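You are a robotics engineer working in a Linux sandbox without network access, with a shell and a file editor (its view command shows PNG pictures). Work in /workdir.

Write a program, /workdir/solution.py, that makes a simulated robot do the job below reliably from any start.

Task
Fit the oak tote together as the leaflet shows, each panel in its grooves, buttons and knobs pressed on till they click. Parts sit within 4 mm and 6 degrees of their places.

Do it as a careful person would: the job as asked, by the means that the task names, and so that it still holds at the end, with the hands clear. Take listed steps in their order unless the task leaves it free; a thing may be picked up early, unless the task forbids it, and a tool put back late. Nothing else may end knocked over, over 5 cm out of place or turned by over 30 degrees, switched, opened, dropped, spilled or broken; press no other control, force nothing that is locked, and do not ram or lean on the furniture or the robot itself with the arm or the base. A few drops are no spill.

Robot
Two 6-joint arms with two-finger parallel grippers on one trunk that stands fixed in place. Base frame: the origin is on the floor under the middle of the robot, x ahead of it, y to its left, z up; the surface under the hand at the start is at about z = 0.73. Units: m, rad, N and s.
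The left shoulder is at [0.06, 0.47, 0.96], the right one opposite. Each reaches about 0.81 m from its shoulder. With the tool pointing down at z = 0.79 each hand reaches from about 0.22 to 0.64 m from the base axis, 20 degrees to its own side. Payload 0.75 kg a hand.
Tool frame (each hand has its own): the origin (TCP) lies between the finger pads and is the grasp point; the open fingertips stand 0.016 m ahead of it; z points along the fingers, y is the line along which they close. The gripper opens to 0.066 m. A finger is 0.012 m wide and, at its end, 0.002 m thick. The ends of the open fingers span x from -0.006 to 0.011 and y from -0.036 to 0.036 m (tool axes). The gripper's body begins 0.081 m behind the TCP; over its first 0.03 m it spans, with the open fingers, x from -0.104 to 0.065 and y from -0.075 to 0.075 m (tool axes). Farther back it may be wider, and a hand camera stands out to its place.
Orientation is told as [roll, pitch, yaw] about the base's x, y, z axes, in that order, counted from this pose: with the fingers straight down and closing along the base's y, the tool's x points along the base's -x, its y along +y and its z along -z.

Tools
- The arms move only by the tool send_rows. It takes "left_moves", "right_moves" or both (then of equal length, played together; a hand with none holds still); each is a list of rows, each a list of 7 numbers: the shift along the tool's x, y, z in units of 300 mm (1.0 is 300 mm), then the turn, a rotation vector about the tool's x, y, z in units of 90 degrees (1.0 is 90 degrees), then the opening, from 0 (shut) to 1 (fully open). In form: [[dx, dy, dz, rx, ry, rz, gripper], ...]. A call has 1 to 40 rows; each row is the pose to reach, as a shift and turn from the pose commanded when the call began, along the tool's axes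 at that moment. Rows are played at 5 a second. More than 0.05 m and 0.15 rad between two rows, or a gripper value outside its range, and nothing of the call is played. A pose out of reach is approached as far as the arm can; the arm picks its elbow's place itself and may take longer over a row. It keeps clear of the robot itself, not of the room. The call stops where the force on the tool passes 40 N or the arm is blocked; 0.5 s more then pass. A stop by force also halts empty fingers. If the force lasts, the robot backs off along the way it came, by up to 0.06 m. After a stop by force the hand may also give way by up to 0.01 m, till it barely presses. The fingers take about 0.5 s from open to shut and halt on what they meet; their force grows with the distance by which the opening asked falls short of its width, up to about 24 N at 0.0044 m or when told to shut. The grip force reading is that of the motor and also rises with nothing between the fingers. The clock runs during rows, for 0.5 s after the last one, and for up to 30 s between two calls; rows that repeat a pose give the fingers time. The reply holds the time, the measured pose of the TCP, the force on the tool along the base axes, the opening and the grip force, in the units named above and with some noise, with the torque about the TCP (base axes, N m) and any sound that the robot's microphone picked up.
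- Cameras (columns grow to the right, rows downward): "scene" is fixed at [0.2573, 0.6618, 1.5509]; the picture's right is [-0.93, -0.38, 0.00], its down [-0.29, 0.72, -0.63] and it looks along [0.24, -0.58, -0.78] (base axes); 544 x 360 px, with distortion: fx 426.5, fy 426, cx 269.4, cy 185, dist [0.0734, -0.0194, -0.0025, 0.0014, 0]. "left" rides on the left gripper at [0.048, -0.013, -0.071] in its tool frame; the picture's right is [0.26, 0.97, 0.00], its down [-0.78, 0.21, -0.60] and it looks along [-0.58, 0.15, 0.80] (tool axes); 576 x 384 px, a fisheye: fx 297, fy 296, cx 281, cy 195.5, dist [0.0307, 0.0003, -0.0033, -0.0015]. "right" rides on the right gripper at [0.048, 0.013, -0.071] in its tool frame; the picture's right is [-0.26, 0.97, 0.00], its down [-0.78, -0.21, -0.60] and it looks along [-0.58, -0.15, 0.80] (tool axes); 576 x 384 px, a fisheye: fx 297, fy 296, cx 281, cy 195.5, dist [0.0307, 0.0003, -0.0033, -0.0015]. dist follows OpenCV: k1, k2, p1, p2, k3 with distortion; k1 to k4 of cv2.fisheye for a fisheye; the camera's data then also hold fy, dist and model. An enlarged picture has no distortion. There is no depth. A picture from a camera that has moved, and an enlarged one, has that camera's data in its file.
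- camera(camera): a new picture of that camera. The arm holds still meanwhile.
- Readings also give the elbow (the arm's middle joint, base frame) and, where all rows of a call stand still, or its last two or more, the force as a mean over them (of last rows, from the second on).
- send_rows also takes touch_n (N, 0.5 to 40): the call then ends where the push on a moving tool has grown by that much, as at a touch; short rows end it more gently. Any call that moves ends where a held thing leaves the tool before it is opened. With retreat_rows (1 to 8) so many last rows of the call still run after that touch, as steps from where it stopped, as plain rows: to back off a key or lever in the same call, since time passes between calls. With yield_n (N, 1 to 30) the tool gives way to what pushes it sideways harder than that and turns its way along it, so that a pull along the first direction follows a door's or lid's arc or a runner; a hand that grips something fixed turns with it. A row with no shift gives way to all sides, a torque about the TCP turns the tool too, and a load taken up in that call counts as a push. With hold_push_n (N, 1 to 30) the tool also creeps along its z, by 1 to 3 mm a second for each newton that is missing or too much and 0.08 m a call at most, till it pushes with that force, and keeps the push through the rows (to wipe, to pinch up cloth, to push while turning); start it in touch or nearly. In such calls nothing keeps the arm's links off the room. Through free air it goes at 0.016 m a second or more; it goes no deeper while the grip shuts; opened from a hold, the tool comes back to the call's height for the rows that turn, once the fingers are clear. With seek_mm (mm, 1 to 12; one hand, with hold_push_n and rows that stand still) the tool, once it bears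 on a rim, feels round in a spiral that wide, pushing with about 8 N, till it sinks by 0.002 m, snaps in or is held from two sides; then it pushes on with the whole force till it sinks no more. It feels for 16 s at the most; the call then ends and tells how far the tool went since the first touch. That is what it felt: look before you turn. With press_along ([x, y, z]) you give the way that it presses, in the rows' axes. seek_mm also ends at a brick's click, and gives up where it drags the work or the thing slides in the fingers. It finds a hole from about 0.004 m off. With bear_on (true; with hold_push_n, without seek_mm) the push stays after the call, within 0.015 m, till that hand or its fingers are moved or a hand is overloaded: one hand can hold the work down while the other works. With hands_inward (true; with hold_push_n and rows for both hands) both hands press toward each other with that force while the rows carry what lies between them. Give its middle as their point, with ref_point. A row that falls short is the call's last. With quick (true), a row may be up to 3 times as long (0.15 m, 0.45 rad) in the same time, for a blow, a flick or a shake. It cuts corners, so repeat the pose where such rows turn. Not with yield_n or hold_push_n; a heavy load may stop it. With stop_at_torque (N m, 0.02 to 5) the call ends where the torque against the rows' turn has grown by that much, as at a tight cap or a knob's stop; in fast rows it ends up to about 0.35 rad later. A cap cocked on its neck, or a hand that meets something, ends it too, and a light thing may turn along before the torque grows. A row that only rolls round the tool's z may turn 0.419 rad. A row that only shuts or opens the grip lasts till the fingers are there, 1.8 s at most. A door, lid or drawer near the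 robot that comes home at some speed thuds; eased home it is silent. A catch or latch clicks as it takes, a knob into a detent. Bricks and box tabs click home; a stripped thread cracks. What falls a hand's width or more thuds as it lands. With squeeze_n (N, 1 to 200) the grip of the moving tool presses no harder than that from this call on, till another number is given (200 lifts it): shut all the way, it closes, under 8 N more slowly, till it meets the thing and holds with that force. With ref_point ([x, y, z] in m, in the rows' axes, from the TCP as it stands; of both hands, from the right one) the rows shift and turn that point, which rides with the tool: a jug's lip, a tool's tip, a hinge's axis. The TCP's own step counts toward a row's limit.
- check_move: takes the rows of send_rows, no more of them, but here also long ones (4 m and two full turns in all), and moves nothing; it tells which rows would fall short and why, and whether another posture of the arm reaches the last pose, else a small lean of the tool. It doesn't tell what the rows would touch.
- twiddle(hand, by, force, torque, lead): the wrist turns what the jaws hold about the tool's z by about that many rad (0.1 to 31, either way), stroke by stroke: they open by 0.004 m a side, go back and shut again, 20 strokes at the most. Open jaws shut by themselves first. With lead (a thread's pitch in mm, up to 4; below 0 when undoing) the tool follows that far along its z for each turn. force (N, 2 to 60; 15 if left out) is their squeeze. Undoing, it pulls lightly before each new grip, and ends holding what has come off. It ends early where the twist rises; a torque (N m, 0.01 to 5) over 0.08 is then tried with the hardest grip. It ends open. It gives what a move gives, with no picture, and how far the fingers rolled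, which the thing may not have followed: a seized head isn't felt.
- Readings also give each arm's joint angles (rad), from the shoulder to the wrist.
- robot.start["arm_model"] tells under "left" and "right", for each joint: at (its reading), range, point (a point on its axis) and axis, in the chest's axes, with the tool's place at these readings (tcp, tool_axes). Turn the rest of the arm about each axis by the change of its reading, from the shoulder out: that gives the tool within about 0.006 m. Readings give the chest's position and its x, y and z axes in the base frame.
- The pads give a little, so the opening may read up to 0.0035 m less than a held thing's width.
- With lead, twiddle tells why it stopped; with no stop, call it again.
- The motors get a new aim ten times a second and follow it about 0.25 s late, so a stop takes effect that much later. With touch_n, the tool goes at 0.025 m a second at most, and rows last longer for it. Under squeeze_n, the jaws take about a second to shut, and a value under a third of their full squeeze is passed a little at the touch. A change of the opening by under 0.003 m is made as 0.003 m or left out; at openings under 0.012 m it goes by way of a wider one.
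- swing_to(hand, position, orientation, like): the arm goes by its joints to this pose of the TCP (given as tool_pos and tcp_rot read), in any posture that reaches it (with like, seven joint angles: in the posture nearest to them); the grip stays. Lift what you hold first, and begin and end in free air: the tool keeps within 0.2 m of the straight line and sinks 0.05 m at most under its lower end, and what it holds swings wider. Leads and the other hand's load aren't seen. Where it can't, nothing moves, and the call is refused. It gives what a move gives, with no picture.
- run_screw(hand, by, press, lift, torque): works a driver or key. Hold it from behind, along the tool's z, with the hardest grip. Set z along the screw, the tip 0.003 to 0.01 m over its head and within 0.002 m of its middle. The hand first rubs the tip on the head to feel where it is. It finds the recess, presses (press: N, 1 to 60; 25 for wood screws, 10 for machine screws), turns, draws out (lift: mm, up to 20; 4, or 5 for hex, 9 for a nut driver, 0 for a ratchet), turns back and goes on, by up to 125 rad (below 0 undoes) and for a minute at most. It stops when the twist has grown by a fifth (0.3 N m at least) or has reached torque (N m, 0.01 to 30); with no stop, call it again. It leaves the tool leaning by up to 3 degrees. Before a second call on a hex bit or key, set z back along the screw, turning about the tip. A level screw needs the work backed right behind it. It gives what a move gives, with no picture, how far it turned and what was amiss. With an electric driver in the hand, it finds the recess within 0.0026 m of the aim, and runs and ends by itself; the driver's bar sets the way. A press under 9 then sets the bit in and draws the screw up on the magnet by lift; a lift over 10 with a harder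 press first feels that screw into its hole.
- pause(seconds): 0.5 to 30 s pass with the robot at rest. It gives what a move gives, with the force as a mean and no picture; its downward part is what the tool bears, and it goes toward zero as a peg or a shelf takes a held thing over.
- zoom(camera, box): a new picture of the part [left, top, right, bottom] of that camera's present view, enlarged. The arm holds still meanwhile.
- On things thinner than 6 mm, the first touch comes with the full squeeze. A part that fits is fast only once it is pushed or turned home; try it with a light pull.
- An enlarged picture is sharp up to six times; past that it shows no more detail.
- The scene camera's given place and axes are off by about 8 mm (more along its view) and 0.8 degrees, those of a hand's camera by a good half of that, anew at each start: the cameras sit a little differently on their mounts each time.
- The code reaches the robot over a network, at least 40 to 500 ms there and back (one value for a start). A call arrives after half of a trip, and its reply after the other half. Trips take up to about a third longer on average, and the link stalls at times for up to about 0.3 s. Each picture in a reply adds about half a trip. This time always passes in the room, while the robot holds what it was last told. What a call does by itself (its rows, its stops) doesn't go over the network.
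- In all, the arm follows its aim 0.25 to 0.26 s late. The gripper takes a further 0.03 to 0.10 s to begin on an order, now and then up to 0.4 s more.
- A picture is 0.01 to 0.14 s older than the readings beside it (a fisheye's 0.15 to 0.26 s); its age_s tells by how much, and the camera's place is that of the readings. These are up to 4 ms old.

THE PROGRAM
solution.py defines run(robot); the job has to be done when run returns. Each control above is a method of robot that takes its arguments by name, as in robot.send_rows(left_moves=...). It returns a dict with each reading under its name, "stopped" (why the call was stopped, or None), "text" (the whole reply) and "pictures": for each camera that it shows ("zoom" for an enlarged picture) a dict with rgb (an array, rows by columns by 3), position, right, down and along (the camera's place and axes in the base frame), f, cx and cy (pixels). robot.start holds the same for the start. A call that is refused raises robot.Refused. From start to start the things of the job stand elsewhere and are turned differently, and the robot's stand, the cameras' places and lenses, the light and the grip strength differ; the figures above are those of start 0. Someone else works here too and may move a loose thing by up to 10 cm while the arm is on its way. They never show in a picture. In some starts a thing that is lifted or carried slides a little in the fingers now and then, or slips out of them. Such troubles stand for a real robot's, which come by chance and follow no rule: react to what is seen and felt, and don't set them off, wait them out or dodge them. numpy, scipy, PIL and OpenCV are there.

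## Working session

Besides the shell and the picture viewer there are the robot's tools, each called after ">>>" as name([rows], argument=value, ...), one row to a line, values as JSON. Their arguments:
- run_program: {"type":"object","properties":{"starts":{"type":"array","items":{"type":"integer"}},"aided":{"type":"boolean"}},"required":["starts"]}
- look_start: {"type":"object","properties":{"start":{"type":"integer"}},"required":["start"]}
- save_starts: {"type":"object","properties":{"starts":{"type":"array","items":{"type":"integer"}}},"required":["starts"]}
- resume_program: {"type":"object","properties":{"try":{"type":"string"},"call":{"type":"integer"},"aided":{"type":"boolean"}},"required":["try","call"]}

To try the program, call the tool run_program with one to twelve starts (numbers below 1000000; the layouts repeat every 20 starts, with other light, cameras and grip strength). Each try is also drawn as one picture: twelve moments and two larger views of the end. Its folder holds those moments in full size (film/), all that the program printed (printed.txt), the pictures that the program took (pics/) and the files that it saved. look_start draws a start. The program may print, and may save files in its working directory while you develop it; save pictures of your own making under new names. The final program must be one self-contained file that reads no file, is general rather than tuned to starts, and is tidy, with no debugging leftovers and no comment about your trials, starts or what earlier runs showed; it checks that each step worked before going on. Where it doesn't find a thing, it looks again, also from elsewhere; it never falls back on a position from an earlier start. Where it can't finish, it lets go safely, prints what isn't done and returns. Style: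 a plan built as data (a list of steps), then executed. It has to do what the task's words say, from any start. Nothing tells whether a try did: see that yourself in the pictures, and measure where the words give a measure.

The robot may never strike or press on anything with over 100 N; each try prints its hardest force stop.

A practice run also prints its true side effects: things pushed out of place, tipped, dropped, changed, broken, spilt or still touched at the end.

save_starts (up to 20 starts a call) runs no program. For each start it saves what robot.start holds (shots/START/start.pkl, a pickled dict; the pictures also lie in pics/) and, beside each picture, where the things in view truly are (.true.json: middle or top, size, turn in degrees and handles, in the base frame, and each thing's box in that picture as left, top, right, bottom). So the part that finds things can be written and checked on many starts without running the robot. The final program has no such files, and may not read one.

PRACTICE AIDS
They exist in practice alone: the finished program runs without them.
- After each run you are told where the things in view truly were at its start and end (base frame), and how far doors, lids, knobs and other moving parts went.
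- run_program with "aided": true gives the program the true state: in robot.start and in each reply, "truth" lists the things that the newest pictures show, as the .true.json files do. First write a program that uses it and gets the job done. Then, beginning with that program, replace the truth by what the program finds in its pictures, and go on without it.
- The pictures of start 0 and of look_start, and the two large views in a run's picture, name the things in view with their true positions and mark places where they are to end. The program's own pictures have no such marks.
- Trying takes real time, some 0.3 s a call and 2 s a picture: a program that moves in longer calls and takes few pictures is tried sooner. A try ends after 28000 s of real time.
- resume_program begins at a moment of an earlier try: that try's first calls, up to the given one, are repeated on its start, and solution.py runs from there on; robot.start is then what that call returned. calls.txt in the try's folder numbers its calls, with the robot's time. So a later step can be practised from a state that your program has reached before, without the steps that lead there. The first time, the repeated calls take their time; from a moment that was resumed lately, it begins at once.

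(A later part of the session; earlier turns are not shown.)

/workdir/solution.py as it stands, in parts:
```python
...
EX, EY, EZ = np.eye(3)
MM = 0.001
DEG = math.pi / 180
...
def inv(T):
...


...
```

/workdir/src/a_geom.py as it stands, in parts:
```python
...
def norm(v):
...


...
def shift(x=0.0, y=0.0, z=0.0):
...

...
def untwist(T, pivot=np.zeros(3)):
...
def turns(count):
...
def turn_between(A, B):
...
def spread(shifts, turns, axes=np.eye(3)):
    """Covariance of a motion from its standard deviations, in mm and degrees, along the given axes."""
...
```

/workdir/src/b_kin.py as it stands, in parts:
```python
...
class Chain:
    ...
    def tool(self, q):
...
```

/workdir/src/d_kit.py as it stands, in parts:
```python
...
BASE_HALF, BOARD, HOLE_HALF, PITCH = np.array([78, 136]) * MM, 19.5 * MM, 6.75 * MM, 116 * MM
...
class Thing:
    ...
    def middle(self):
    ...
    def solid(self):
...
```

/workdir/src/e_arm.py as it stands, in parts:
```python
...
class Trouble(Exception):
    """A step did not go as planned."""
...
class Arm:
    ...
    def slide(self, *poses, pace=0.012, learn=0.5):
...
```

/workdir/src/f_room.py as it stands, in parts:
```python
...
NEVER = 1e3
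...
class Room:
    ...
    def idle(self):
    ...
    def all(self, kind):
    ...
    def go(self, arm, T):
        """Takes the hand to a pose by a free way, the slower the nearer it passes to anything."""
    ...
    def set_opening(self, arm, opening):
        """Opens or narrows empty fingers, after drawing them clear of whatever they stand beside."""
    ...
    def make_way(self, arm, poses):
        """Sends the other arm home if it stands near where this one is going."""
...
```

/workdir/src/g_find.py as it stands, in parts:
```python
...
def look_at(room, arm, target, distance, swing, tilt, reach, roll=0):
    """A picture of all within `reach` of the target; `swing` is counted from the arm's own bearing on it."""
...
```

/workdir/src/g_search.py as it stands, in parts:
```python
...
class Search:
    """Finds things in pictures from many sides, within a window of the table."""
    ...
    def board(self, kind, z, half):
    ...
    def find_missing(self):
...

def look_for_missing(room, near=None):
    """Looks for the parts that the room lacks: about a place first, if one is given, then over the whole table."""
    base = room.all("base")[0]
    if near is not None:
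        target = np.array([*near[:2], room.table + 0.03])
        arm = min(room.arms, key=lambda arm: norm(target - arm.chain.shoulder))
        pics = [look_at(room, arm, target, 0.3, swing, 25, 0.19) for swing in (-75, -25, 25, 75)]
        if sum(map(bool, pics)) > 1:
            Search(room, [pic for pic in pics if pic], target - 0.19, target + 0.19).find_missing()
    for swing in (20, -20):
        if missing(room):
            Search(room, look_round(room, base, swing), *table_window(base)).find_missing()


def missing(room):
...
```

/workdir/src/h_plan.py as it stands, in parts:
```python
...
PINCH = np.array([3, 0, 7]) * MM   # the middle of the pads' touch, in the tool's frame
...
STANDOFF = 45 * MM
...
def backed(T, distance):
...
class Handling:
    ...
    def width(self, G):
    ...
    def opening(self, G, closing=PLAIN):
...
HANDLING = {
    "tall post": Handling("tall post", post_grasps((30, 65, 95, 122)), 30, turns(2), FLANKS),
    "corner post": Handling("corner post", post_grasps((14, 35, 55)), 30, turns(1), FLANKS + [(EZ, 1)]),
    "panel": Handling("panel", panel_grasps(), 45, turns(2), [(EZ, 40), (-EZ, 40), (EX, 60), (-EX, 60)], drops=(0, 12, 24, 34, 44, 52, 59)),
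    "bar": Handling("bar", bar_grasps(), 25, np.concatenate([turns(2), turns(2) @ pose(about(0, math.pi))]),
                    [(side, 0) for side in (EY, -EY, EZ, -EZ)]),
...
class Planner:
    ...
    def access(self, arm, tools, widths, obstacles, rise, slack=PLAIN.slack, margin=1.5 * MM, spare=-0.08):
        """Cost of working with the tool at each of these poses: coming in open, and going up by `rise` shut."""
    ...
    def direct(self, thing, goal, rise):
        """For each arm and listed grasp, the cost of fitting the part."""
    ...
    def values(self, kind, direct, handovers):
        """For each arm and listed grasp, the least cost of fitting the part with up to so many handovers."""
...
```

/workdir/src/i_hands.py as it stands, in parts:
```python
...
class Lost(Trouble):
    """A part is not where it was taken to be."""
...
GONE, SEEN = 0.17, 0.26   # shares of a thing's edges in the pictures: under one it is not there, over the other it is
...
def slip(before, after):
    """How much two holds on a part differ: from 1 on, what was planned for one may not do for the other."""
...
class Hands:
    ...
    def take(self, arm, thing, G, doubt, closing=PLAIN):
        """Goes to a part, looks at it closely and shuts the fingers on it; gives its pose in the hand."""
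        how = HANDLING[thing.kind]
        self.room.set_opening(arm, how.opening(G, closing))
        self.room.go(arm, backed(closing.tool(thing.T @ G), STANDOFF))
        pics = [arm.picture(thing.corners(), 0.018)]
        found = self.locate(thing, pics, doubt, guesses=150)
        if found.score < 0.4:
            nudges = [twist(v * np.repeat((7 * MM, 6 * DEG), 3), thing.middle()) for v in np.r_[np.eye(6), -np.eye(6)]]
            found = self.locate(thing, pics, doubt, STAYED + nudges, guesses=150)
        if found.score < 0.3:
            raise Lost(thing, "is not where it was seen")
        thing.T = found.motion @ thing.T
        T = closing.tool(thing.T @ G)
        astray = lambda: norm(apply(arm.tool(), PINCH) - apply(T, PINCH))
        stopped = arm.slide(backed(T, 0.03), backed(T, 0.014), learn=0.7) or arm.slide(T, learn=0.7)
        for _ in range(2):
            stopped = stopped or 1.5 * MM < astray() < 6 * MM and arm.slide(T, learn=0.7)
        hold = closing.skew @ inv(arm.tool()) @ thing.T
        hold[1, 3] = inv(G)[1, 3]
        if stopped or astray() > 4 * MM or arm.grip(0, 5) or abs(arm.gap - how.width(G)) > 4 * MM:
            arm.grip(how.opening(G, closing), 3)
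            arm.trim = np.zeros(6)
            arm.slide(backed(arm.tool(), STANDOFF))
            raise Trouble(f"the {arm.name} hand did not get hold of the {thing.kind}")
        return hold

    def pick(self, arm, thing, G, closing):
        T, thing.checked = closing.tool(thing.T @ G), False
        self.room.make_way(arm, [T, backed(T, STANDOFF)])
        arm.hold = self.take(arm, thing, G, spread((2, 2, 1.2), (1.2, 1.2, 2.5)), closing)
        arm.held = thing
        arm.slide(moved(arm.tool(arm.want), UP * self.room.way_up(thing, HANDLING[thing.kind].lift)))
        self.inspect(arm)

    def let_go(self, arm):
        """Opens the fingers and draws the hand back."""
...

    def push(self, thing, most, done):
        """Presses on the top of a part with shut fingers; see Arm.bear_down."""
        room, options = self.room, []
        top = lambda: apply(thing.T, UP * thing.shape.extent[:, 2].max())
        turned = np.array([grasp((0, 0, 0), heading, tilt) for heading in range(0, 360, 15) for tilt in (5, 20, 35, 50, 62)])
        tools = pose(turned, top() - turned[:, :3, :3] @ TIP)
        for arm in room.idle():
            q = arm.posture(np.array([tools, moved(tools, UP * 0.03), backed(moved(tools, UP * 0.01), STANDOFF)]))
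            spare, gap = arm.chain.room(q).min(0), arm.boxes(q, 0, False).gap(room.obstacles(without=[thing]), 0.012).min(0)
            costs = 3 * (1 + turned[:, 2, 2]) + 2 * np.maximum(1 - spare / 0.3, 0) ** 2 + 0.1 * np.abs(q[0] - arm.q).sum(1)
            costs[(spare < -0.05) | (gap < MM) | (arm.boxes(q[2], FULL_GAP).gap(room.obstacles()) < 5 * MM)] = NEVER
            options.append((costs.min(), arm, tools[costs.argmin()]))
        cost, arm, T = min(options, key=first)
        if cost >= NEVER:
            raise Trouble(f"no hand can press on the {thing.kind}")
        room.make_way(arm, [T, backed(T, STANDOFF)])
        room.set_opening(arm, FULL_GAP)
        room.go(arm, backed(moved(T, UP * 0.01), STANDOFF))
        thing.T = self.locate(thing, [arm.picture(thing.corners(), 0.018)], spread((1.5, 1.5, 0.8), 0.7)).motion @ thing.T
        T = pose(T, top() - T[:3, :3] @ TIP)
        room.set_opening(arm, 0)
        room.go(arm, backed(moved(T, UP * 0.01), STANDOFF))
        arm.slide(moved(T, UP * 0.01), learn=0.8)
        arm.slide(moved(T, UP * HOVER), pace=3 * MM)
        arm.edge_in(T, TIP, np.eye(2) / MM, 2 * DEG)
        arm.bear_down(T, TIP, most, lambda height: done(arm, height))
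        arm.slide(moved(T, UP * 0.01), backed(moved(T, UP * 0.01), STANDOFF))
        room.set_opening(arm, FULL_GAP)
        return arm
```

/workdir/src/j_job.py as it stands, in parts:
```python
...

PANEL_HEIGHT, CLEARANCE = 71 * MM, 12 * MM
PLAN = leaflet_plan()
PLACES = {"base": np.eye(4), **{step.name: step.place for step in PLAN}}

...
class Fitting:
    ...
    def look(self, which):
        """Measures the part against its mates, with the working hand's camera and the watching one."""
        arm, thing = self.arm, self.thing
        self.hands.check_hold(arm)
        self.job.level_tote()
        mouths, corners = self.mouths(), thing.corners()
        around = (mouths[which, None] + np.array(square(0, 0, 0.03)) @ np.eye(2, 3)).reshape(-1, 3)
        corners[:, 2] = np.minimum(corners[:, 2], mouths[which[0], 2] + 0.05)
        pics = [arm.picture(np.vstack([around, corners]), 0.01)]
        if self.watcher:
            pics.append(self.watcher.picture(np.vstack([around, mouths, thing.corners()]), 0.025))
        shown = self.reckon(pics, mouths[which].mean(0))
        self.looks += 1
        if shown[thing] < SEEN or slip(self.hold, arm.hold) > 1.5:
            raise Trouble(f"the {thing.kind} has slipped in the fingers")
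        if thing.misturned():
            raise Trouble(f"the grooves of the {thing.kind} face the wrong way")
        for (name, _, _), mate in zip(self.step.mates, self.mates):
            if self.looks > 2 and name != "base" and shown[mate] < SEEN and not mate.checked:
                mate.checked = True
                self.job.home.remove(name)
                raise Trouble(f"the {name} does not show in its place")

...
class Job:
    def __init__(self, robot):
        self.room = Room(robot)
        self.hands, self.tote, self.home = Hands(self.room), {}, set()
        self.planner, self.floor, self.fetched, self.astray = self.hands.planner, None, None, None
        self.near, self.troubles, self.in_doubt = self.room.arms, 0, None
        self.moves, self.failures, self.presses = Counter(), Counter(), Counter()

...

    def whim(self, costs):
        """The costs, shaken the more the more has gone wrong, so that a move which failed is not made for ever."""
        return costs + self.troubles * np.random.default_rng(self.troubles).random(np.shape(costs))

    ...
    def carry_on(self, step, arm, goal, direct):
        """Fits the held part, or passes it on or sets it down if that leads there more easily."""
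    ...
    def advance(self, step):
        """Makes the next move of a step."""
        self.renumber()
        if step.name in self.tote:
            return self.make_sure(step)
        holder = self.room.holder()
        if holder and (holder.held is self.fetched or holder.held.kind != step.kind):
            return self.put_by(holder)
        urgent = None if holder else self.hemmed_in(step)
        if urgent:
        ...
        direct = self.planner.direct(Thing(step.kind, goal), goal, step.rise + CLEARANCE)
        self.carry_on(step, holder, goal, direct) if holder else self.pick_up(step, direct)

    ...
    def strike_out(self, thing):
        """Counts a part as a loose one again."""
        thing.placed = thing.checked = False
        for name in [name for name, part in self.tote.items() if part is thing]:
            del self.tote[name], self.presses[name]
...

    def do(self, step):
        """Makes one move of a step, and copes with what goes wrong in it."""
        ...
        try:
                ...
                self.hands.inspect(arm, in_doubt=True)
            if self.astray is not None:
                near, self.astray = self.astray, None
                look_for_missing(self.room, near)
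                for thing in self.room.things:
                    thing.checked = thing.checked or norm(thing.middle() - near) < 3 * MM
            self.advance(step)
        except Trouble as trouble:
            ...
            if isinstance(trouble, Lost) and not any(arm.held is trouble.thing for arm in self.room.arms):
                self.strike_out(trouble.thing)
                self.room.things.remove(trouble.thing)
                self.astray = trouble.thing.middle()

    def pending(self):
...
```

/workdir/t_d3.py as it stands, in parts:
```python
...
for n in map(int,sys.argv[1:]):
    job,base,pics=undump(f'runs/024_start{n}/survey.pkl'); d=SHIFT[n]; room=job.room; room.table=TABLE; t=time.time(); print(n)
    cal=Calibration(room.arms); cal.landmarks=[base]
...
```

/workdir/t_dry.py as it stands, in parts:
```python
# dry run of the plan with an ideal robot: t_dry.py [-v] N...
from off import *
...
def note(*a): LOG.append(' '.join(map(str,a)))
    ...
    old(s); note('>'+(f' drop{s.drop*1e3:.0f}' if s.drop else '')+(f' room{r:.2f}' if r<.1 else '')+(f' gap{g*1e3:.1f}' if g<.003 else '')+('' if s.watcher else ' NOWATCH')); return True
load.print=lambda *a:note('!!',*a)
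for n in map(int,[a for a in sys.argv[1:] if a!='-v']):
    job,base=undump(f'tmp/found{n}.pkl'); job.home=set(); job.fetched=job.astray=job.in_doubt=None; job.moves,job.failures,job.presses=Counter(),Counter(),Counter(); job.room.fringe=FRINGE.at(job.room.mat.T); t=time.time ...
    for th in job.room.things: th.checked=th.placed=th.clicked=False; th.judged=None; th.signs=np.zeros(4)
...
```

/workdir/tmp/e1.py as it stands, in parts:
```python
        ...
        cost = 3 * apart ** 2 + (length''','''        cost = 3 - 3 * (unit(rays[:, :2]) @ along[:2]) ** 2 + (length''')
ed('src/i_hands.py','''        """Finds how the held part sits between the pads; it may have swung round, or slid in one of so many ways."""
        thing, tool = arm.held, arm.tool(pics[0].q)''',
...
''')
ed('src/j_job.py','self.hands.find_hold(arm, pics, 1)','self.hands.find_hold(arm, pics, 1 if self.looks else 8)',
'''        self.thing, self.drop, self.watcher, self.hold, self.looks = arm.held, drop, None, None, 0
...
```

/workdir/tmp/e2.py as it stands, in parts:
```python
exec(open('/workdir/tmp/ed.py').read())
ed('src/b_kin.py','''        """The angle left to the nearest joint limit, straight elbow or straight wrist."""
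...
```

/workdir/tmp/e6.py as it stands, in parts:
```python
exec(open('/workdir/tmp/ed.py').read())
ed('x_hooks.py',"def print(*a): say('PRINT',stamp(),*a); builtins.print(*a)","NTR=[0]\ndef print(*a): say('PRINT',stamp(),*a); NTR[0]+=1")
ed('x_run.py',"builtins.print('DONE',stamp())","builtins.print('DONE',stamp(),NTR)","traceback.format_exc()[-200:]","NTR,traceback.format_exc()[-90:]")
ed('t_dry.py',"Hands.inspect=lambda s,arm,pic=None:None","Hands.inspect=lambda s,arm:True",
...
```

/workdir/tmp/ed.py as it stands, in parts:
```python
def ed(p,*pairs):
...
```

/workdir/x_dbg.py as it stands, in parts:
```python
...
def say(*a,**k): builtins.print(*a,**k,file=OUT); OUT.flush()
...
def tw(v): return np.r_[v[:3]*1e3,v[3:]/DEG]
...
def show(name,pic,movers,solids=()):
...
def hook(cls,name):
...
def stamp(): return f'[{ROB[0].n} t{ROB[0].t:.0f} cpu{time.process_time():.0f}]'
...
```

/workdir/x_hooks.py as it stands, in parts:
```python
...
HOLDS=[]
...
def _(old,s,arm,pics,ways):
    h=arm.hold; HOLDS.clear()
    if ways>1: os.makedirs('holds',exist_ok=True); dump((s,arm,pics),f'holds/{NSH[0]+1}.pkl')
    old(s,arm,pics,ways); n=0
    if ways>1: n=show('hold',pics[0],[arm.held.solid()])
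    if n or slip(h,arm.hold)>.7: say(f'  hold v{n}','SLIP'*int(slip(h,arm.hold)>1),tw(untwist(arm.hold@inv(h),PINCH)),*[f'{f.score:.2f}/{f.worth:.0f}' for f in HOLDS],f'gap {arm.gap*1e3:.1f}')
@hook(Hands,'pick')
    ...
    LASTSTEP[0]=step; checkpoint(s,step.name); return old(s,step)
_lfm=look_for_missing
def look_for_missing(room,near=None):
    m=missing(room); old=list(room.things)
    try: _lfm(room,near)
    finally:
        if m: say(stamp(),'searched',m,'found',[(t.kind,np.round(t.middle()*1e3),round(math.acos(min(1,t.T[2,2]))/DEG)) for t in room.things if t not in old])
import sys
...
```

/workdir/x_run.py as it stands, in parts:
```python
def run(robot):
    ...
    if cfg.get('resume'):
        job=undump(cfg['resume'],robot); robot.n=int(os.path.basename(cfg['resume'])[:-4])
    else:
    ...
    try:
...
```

```bash
cd /workdir && export OMP_NUM_THREADS=1 OPENBLAS_NUM_THREADS=1 && cat > tmp/e3.py <<'E'
exec(open('/workdir/tmp/ed.py').read())
ed('src/i_hands.py','''    def push(self, thing, most, done):''','''    def drag(self, thing, way):
        """Takes a standing part low down and draws it along, without lifting it."""
        room, how, before = self.room, HANDLING[thing.kind], thing.T
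        tools, obstacles = thing.T @ how.G, room.obstacles(without=[thing])
        costs = {arm: how.costs + 40 * tools[:, 2, 3] + sum(self.planner.access(arm, T, how.width(how.G), obstacles, 0)
                                                            for T in (tools, moved(tools, way))) for arm in room.idle()}
        arm = min(costs, key=lambda arm: costs[arm].min())
        if costs[arm].min() >= NEVER:
            raise Trouble(f"no hand can draw the {thing.kind} along")
        arm.hold, arm.held = self.take(arm, thing, how.G[costs[arm].argmin()], spread(1.5, 1)), thing
        arm.slide(moved(arm.tool(arm.want), way), pace=2 * MM)
        self.let_go(arm)
        thing.T = before

    def push(self, thing, most, done):''',
'''        T, thing.checked = closing.tool(thing.T @ G), False
        self.room.make_way(arm, [T, backed(T, STANDOFF)])
        arm.hold''','''        thing.checked = False
        arm.hold''',
'''        how = HANDLING[thing.kind]
        self.room.set_opening(arm, how.opening(G, closing))
        self.room.go(arm, backed(closing.tool(thing.T @ G), STANDOFF))''','''        how, T = HANDLING[thing.kind], closing.tool(thing.T @ G)
        if thing is not arm.partner.held:
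            self.room.make_way(arm, [T, backed(T, STANDOFF)])
        self.room.set_opening(arm, how.opening(G, closing))
        self.room.go(arm, backed(T, STANDOFF))''')
ed('src/j_job.py','''    def whim(self, costs):''','''    def move_tote(self, motion):
        for part in self.tote.values():
            part.T = motion @ part.T

    def find_tote(self):
        """Finds the base board anew, wherever near its last place it has got to."""
        base = self.tote["base"].T
        found = search_about(self.room, base[:3, 3], 0.27).board("base", self.floor, BASE_HALF).T
        self.move_tote(min(found @ turns(2), key=lambda T: turn_between(T, base)) @ inv(base))

    def draw_nearer(self):
        """Draws the tote a little toward the robot by a post, which is then checked anew."""
        self.drawn += 1
        self.hands.drag(self.tote[HANDLE], DRAW)
        self.move_tote(shift(*DRAW))
        self.home.remove(HANDLE)
        self.find_tote()

    def whim(self, costs):''',
'''PANEL_HEIGHT, CLEARANCE = 71 * MM, 12 * MM
''','''PANEL_HEIGHT, CLEARANCE = 71 * MM, 12 * MM
HANDLE, DRAW = "near tall post", -20 * MM * EX   # by what, and how far at a time, the tote is drawn into reach
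''',
'''        self.carry_on(step, holder, goal, direct) if holder''','''        ease = min(costs.min() for costs in direct.values())
        if ease > (16 if self.troubles < 2 else 10) and HANDLE in self.home and self.drawn < 2:
            return self.draw_nearer()
        self.carry_on(step, holder, goal, direct) if holder''',
'self.near, self.troubles, self.in_doubt = self.room.arms, 0, None','self.near, self.troubles, self.drawn, self.in_doubt = self.room.arms, 0, 0, None',
'''        self.looks += 1
''','''        self.looks += 1
        if shown[self.job.tote["base"]] < SEEN:
            raise Lost(self.job.tote["base"], "is not where it was seen")
''',
'''            if self.astray is not None:
                near, self.astray = self.astray, None
                look_for_missing(self.room, near)
                for thing in self.room.things:
                    thing.checked = thing.checked or norm(thing.middle() - near) < 3 * MM
''','''            if self.astray:
                thing, self.astray = self.astray, None
                self.find_tote() if thing.kind == "base" else self.find_again(thing)
''','''                self.strike_out(trouble.thing)
                self.room.things.remove(trouble.thing)
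                self.astray = trouble.thing.middle()
''','''                self.astray = trouble.thing
''','''    def do(self, step):''','''    def find_again(self, lost):
        """Forgets where a part was taken to be, and searches for it."""
        self.strike_out(lost)
        self.room.things.remove(lost)
        search_about(self.room, lost.middle(), 0.19).find_missing()
        look_for_missing(self.room)
        for thing in self.room.things:
            thing.checked = thing.checked or norm(thing.middle() - lost.middle()) < 3 * MM

    def do(self, step):''')
ed('src/g_search.py','''def look_for_missing(room, near=None):
    """Looks for the parts that the room lacks: about a place first, if one is given, then over the whole table."""
    base = room.all("base")[0]
    if near is not None:
        target = np.array([*near[:2], room.table + 0.03])
        arm = min(room.arms, key=lambda arm: norm(target - arm.chain.shoulder))
        pics = [look_at(room, arm, target, 0.3, swing, 25, 0.19) for swing in (-75, -25, 25, 75)]
        if sum(map(bool, pics)) > 1:
            Search(room, [pic for pic in pics if pic], target - 0.19, target + 0.19).find_missing()
''','''def search_about(room, place, reach):
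    """A search in new pictures of all that is within `reach` of a place."""
    target = np.array([*place[:2], room.table + 0.03])
    arm = min(room.idle(), key=lambda arm: norm(target - arm.chain.shoulder))
    pics = [look_at(room, arm, target, 0.11 + reach, swing, 25, reach) for swing in (-75, -25, 25, 75)]
    if sum(map(bool, pics)) < 2:
        raise Trouble("no hand can look there")
    return Search(room, [pic for pic in pics if pic], target - reach, target + reach)


def look_for_missing(room):
    """Looks over the whole table for the parts that the room lacks."""
    base = room.all("base")[0]
''')
ed('x_hooks.py','''def look_for_missing(room,near=None):
    m=missing(room); old=list(room.things)
    try: _lfm(room,near)
    finally:
        if m: say(stamp(),'searched',m,'found',[(t.kind,np.round(t.middle()*1e3),round(math.acos(min(1,t.T[2,2]))/DEG)) for t in room.things if t not in old])''',
'''@hook(Search,'find_missing')
def _(old_,s):
    room=s.room; m=missing(room); old=list(room.things)
    try: old_(s)
    finally:
        if m and len(m)<5: say(stamp(),'searched',m,'found',[(t.kind,np.round(t.middle()*1e3),round(math.acos(min(1,t.T[2,2]))/DEG)) for t in room.things if t not in old])
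@hook(Job,'find_tote')
def _(old,s):
    T=s.tote['base'].T; old(s); say(stamp(),'found tote',tw(untwist(s.tote['base'].T@inv(T),T[:3,3])))
@hook(Hands,'drag')
def _(old,s,t,w): say(stamp(),'DRAG'); old(s,t,w)''','_lfm=look_for_missing\n','',
'''    old(s,arm,pics,ways); n=0
    if ways>1: n=show('hold',pics[0],[arm.held.solid()])
    if n or slip(h,arm.hold)>.7: say(f'  hold v{n}','SLIP'*int(slip(h,arm.hold)>1),tw(untwist(arm.hold@inv(h),PINCH)),*[f'{f.score:.2f}/{f.worth:.0f}' for f in HOLDS],f'gap {arm.gap*1e3:.1f}')''',
'''    r=old(s,arm,pics,ways); n=0
    if ways>1 and len(pics)==1: n=show('hold',pics[0],[arm.held.solid()])
    if ways>1 or slip(h,arm.hold)>.5: say(f'  hold v{n}','own' if pics[-1].arm is arm else 'side' if len(pics)==1 else 'both','SLIP'*int(slip(h,arm.hold)>1),tw(untwist(arm.hold@inv(h),PINCH)),*[f'{f.score:.2f}/{f.worth:.0f}' for f in (HOLDS[0],HOLDS[-1])],f'gap {arm.gap*1e3:.1f}')
    return r''',"if ways>1: os.makedirs('holds'","if ways>1 and len(pics)==1: os.makedirs('holds'")
ed('x_run.py',"robot.n=int(os.path.basename(cfg['resume'])[:-4])","robot.n=int(os.path.basename(cfg['resume'])[:-4]); job.__dict__={'drawn':0,'in_doubt':None,**job.__dict__}; job.failures.clear()")
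ed('t_dry.py','job.fetched=job.astray=job.in_doubt=None','job.drawn=0; job.fetched=job.astray=job.in_doubt=None',"load.print=","Job.find_tote=lambda s:note('!! DRAWN')\nload.print=")
E
python tmp/e3.py; mkdir -p tmp/found_old; cp tmp/found*.pkl tmp/found_old/; sed -i "s/job,base,pics=undump(f'runs\/024_start{n}\/survey.pkl');/job,base,pics=undump(f'runs\/024_start{n}\/survey.pkl'); l,r=job.room.arms; l.partner,r.partner=r,l;/" t_d3.py; (timeout 560 python t_d3.py 1 2 3 7 10 > tmp/d3a.txt 2>&1 & timeout 560 python t_d3.py 11 12 14 16 19 > tmp/d3b.txt 2>&1; wait); cat tmp/d3a.txt tmp/d3b.txt | grep -v "  cal\|panels" | cut -c1-170
```

```text
1
  tall post   +46(e1) +44(e0) 20s
  button      +74([310. 158. 748.] t4) +73(e0) +71(e0) +67(e1) 25s
  knob        +72([ 527. -387.  751.]) +67([ 292. -260.  752.]) 30s
  bar         +61(e0) 32s
  corner post +51(e1 y-1) +49(e1 t76) +49(e1 y-0) +46(e0 y-2) 41s
2
  tall post   +53(e0) +50(e0) 21s
  button      +82([354.  14. 748.]) +77(e1) +76(e1) +76(e1) 29s
  knob        +69([ 402. -489.  752.]) +60([ 298. -489.  752.] t5) 40s
  bar         +53(e0) 42s
  corner post +57(e1 y0) +57(e1 y-1) +56(e1 y-1) +51(e1 t78) 56s
3
  tall post   +53(e0) +51(e0) 24s
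  button      +76(e0 t28) +75(e0) +73(e1) +71([392. 227. 739.]) 34s
  knob        +72([ 307. -239.  752.]) +67([ 284. -348.  752.]) 43s
  bar         +54(e1 t90) -33([261. -66. 754.] t89) 51s
  corner post +61(e1 y0) +60(e0 t90) +58(e0 y-0) +55(e1 y-1) 65s
7
  tall post   +50(e1) +49(e1) 27s
  button      +75(e1) +70([313. 266. 739.] t4) +66(e1) +64(e1 t3) 35s
  knob        +68([ 548. -422.  751.]) +65([ 313. -162.  743.]) 44s
  bar         +60(e0) 47s
  corner post +52(e2 t90) +51(e1 y-0) +50(e1 y-0) +47(e1 y0) 67s
10
  tall post   +50(e1) +48(e0) 22s
  button      +77(e0) +75([506. 308. 748.]) +71(e1) +66(e1 t22) 31s
  knob        +76([ 519. -463.  751.]) +54([ 609. -332.  751.]) 36s
  bar         +64(e1) 38s
  corner post +56(e1 y-0) +55(e1 y-1) +52(e1 y-1) +51(e1 t90) -40(e1 t90) 57s
11
  tall post   +47(e0) +46(e0) 18s
  button      +79([609. 210. 748.]) +78(e0) +65(e1 t4) +65(e1 t36) 25s
  knob        +73([ 348. -147.  752.]) +66([ 352. -386.  752.]) 32s
  bar         +54(e1 t90) -44(e1 t90) -33(e4) 38s
  corner post +59(e1 y0) +54(e1 y-0) +52(e1 y-0) +51(e1 y-0) 42s
12
  tall post   +51(e0) +50(e0) 19s
  button      +72(e0 t18) +71(e0 t4) +71([317. 163. 744.] t17) +47(e1) 26s
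  knob        +74([ 414. -163.  752.]) +67([ 719. -178.  743.] t96) 33s
  bar         +63(e1) 35s
  corner post +55(e0 t90) +53(e1 y0) +53(e1 t97) +47(e0 y0) 49s
14
  tall post   +53(e0) +53(e0) 25s
  button      +83(e1) +78([587. 235. 748.]) +71(e1) +67(e1) 33s
  knob        +77([594. -87. 752.]) +64([ 401. -317.  751.]) 41s
  bar         +61(e0) 43s
  corner post +62(e1 y-0) +56(e1 y-0) +55(e0 y-0) +48(e1 t90) -42(e1 t90) 62s
16
  tall post   +55(e0) +51(e0) 24s
  button      +74([603.  27. 748.]) +73(e1) +69(e1 t27) +63(e1) 36s
  knob        +74([ 620. -321.  751.]) +71([ 494. -496.  752.]) 43s
  bar         +63(e0) 45s
  corner post +60(e1 t90) +56(e1 y-0) +48(e0 y0) +46(e0 t63) 68s
19
  tall post   +54(e0) +52(e0) 22s
  button      +79(e1) +78([566. 318. 746.] t28) +75(e1 t22) +69(e1) 29s
  knob        +70([ 457. -469.  752.]) +63([ 315. -313.  746.] t26) 33s
  bar         +52(e1 t16) 35s
  corner post +56(e1 y-1) +52(e1 y-1) +50(e1 y-0) +50(e1 y-0) 41s
```

```bash
cd /workdir && ls && wc -l src/*.py && cat mk.sh rs.sh lg.sh
```

```text
__pycache__
ba.py
bak
cfg.json
dev.py
e1.py
lg.sh
load.py
mk.sh
o.sh
off.py
old
pics
rs.sh
runs
shots
solution.py
src
start0
t_1.py
t_b1.py
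t_b2.py
t_bore.py
t_cal.py
t_cal2.py
t_cal3.py
t_cal4.py
t_cand.py
t_crop.py
t_d1.py
t_d2.py
t_d3.py
t_d4.py
t_dry.py
t_en.py
t_est.py
t_est2.py
t_f.py
t_feas.py
t_g.py
t_gr.py
t_h.py
t_hold.py
t_hs.py
t_kn.py
t_l.py
t_map.py
t_p1.py
t_s.py
t_sc.py
t_sc2.py
t_sc3.py
t_sc4.py
t_v.py
t_v2.py
t_why.py
tmp
vs.py
vs2.py
x_cal.py
x_com.py
x_dbg.py
x_e1.py
x_e2.py
x_hooks.py
x_run.py
x_truth.py
   207 src/a_geom.py
   112 src/b_kin.py
   295 src/c_fit.py
   165 src/d_kit.py
   263 src/e_arm.py
   215 src/f_room.py
    97 src/g_find.py
   104 src/g_plan_view.py
   209 src/g_search.py
   249 src/h_plan.py
   224 src/i_hands.py
   491 src/j_job.py
  2631 total
#!/bin/bash
cd /workdir; cat src/*.py "$@" > solution.py; python -m py_compile solution.py; date +%T
#!/bin/bash
# rs.sh RUNPREFIX CALL STEPS [EXECFILE]: build a dev solution that resumes there (RUNPREFIX - = fresh); STEPS = python expr e.g. "range(6)" or "[7,9]"
cd /workdir
python - "$@" <<'P'
import sys,json,glob,os
a=sys.argv[1:]; c={'steps':list(eval(a[2]))}
if a[0]!='-':
    c['resume']=sorted(glob.glob(f'/workdir/runs/{a[0]}*'))[0]+f'/ck/{a[1]}.pkl'; assert os.path.exists(c['resume'])
if len(a)>3: c['exec']=a[3]
json.dump(c,open('cfg.json','w'))
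P
./mk.sh x_dbg.py x_truth.py x_com.py x_hooks.py x_run.py
#!/bin/bash
# lg.sh RUN_START FROMSTEP NLINES [WIDTH]
sed -n "/^STEP $2 /,\$p" /workdir/runs/$1/out.txt | grep -v -e 'hold v0' -e CHECKPOINT | sed -e 's/ cpu[0-9]*//' -e 's/ F\[/ F[/' | tr -s ' ' | head -${3:-30} | cut -c1-${4:-200}
```

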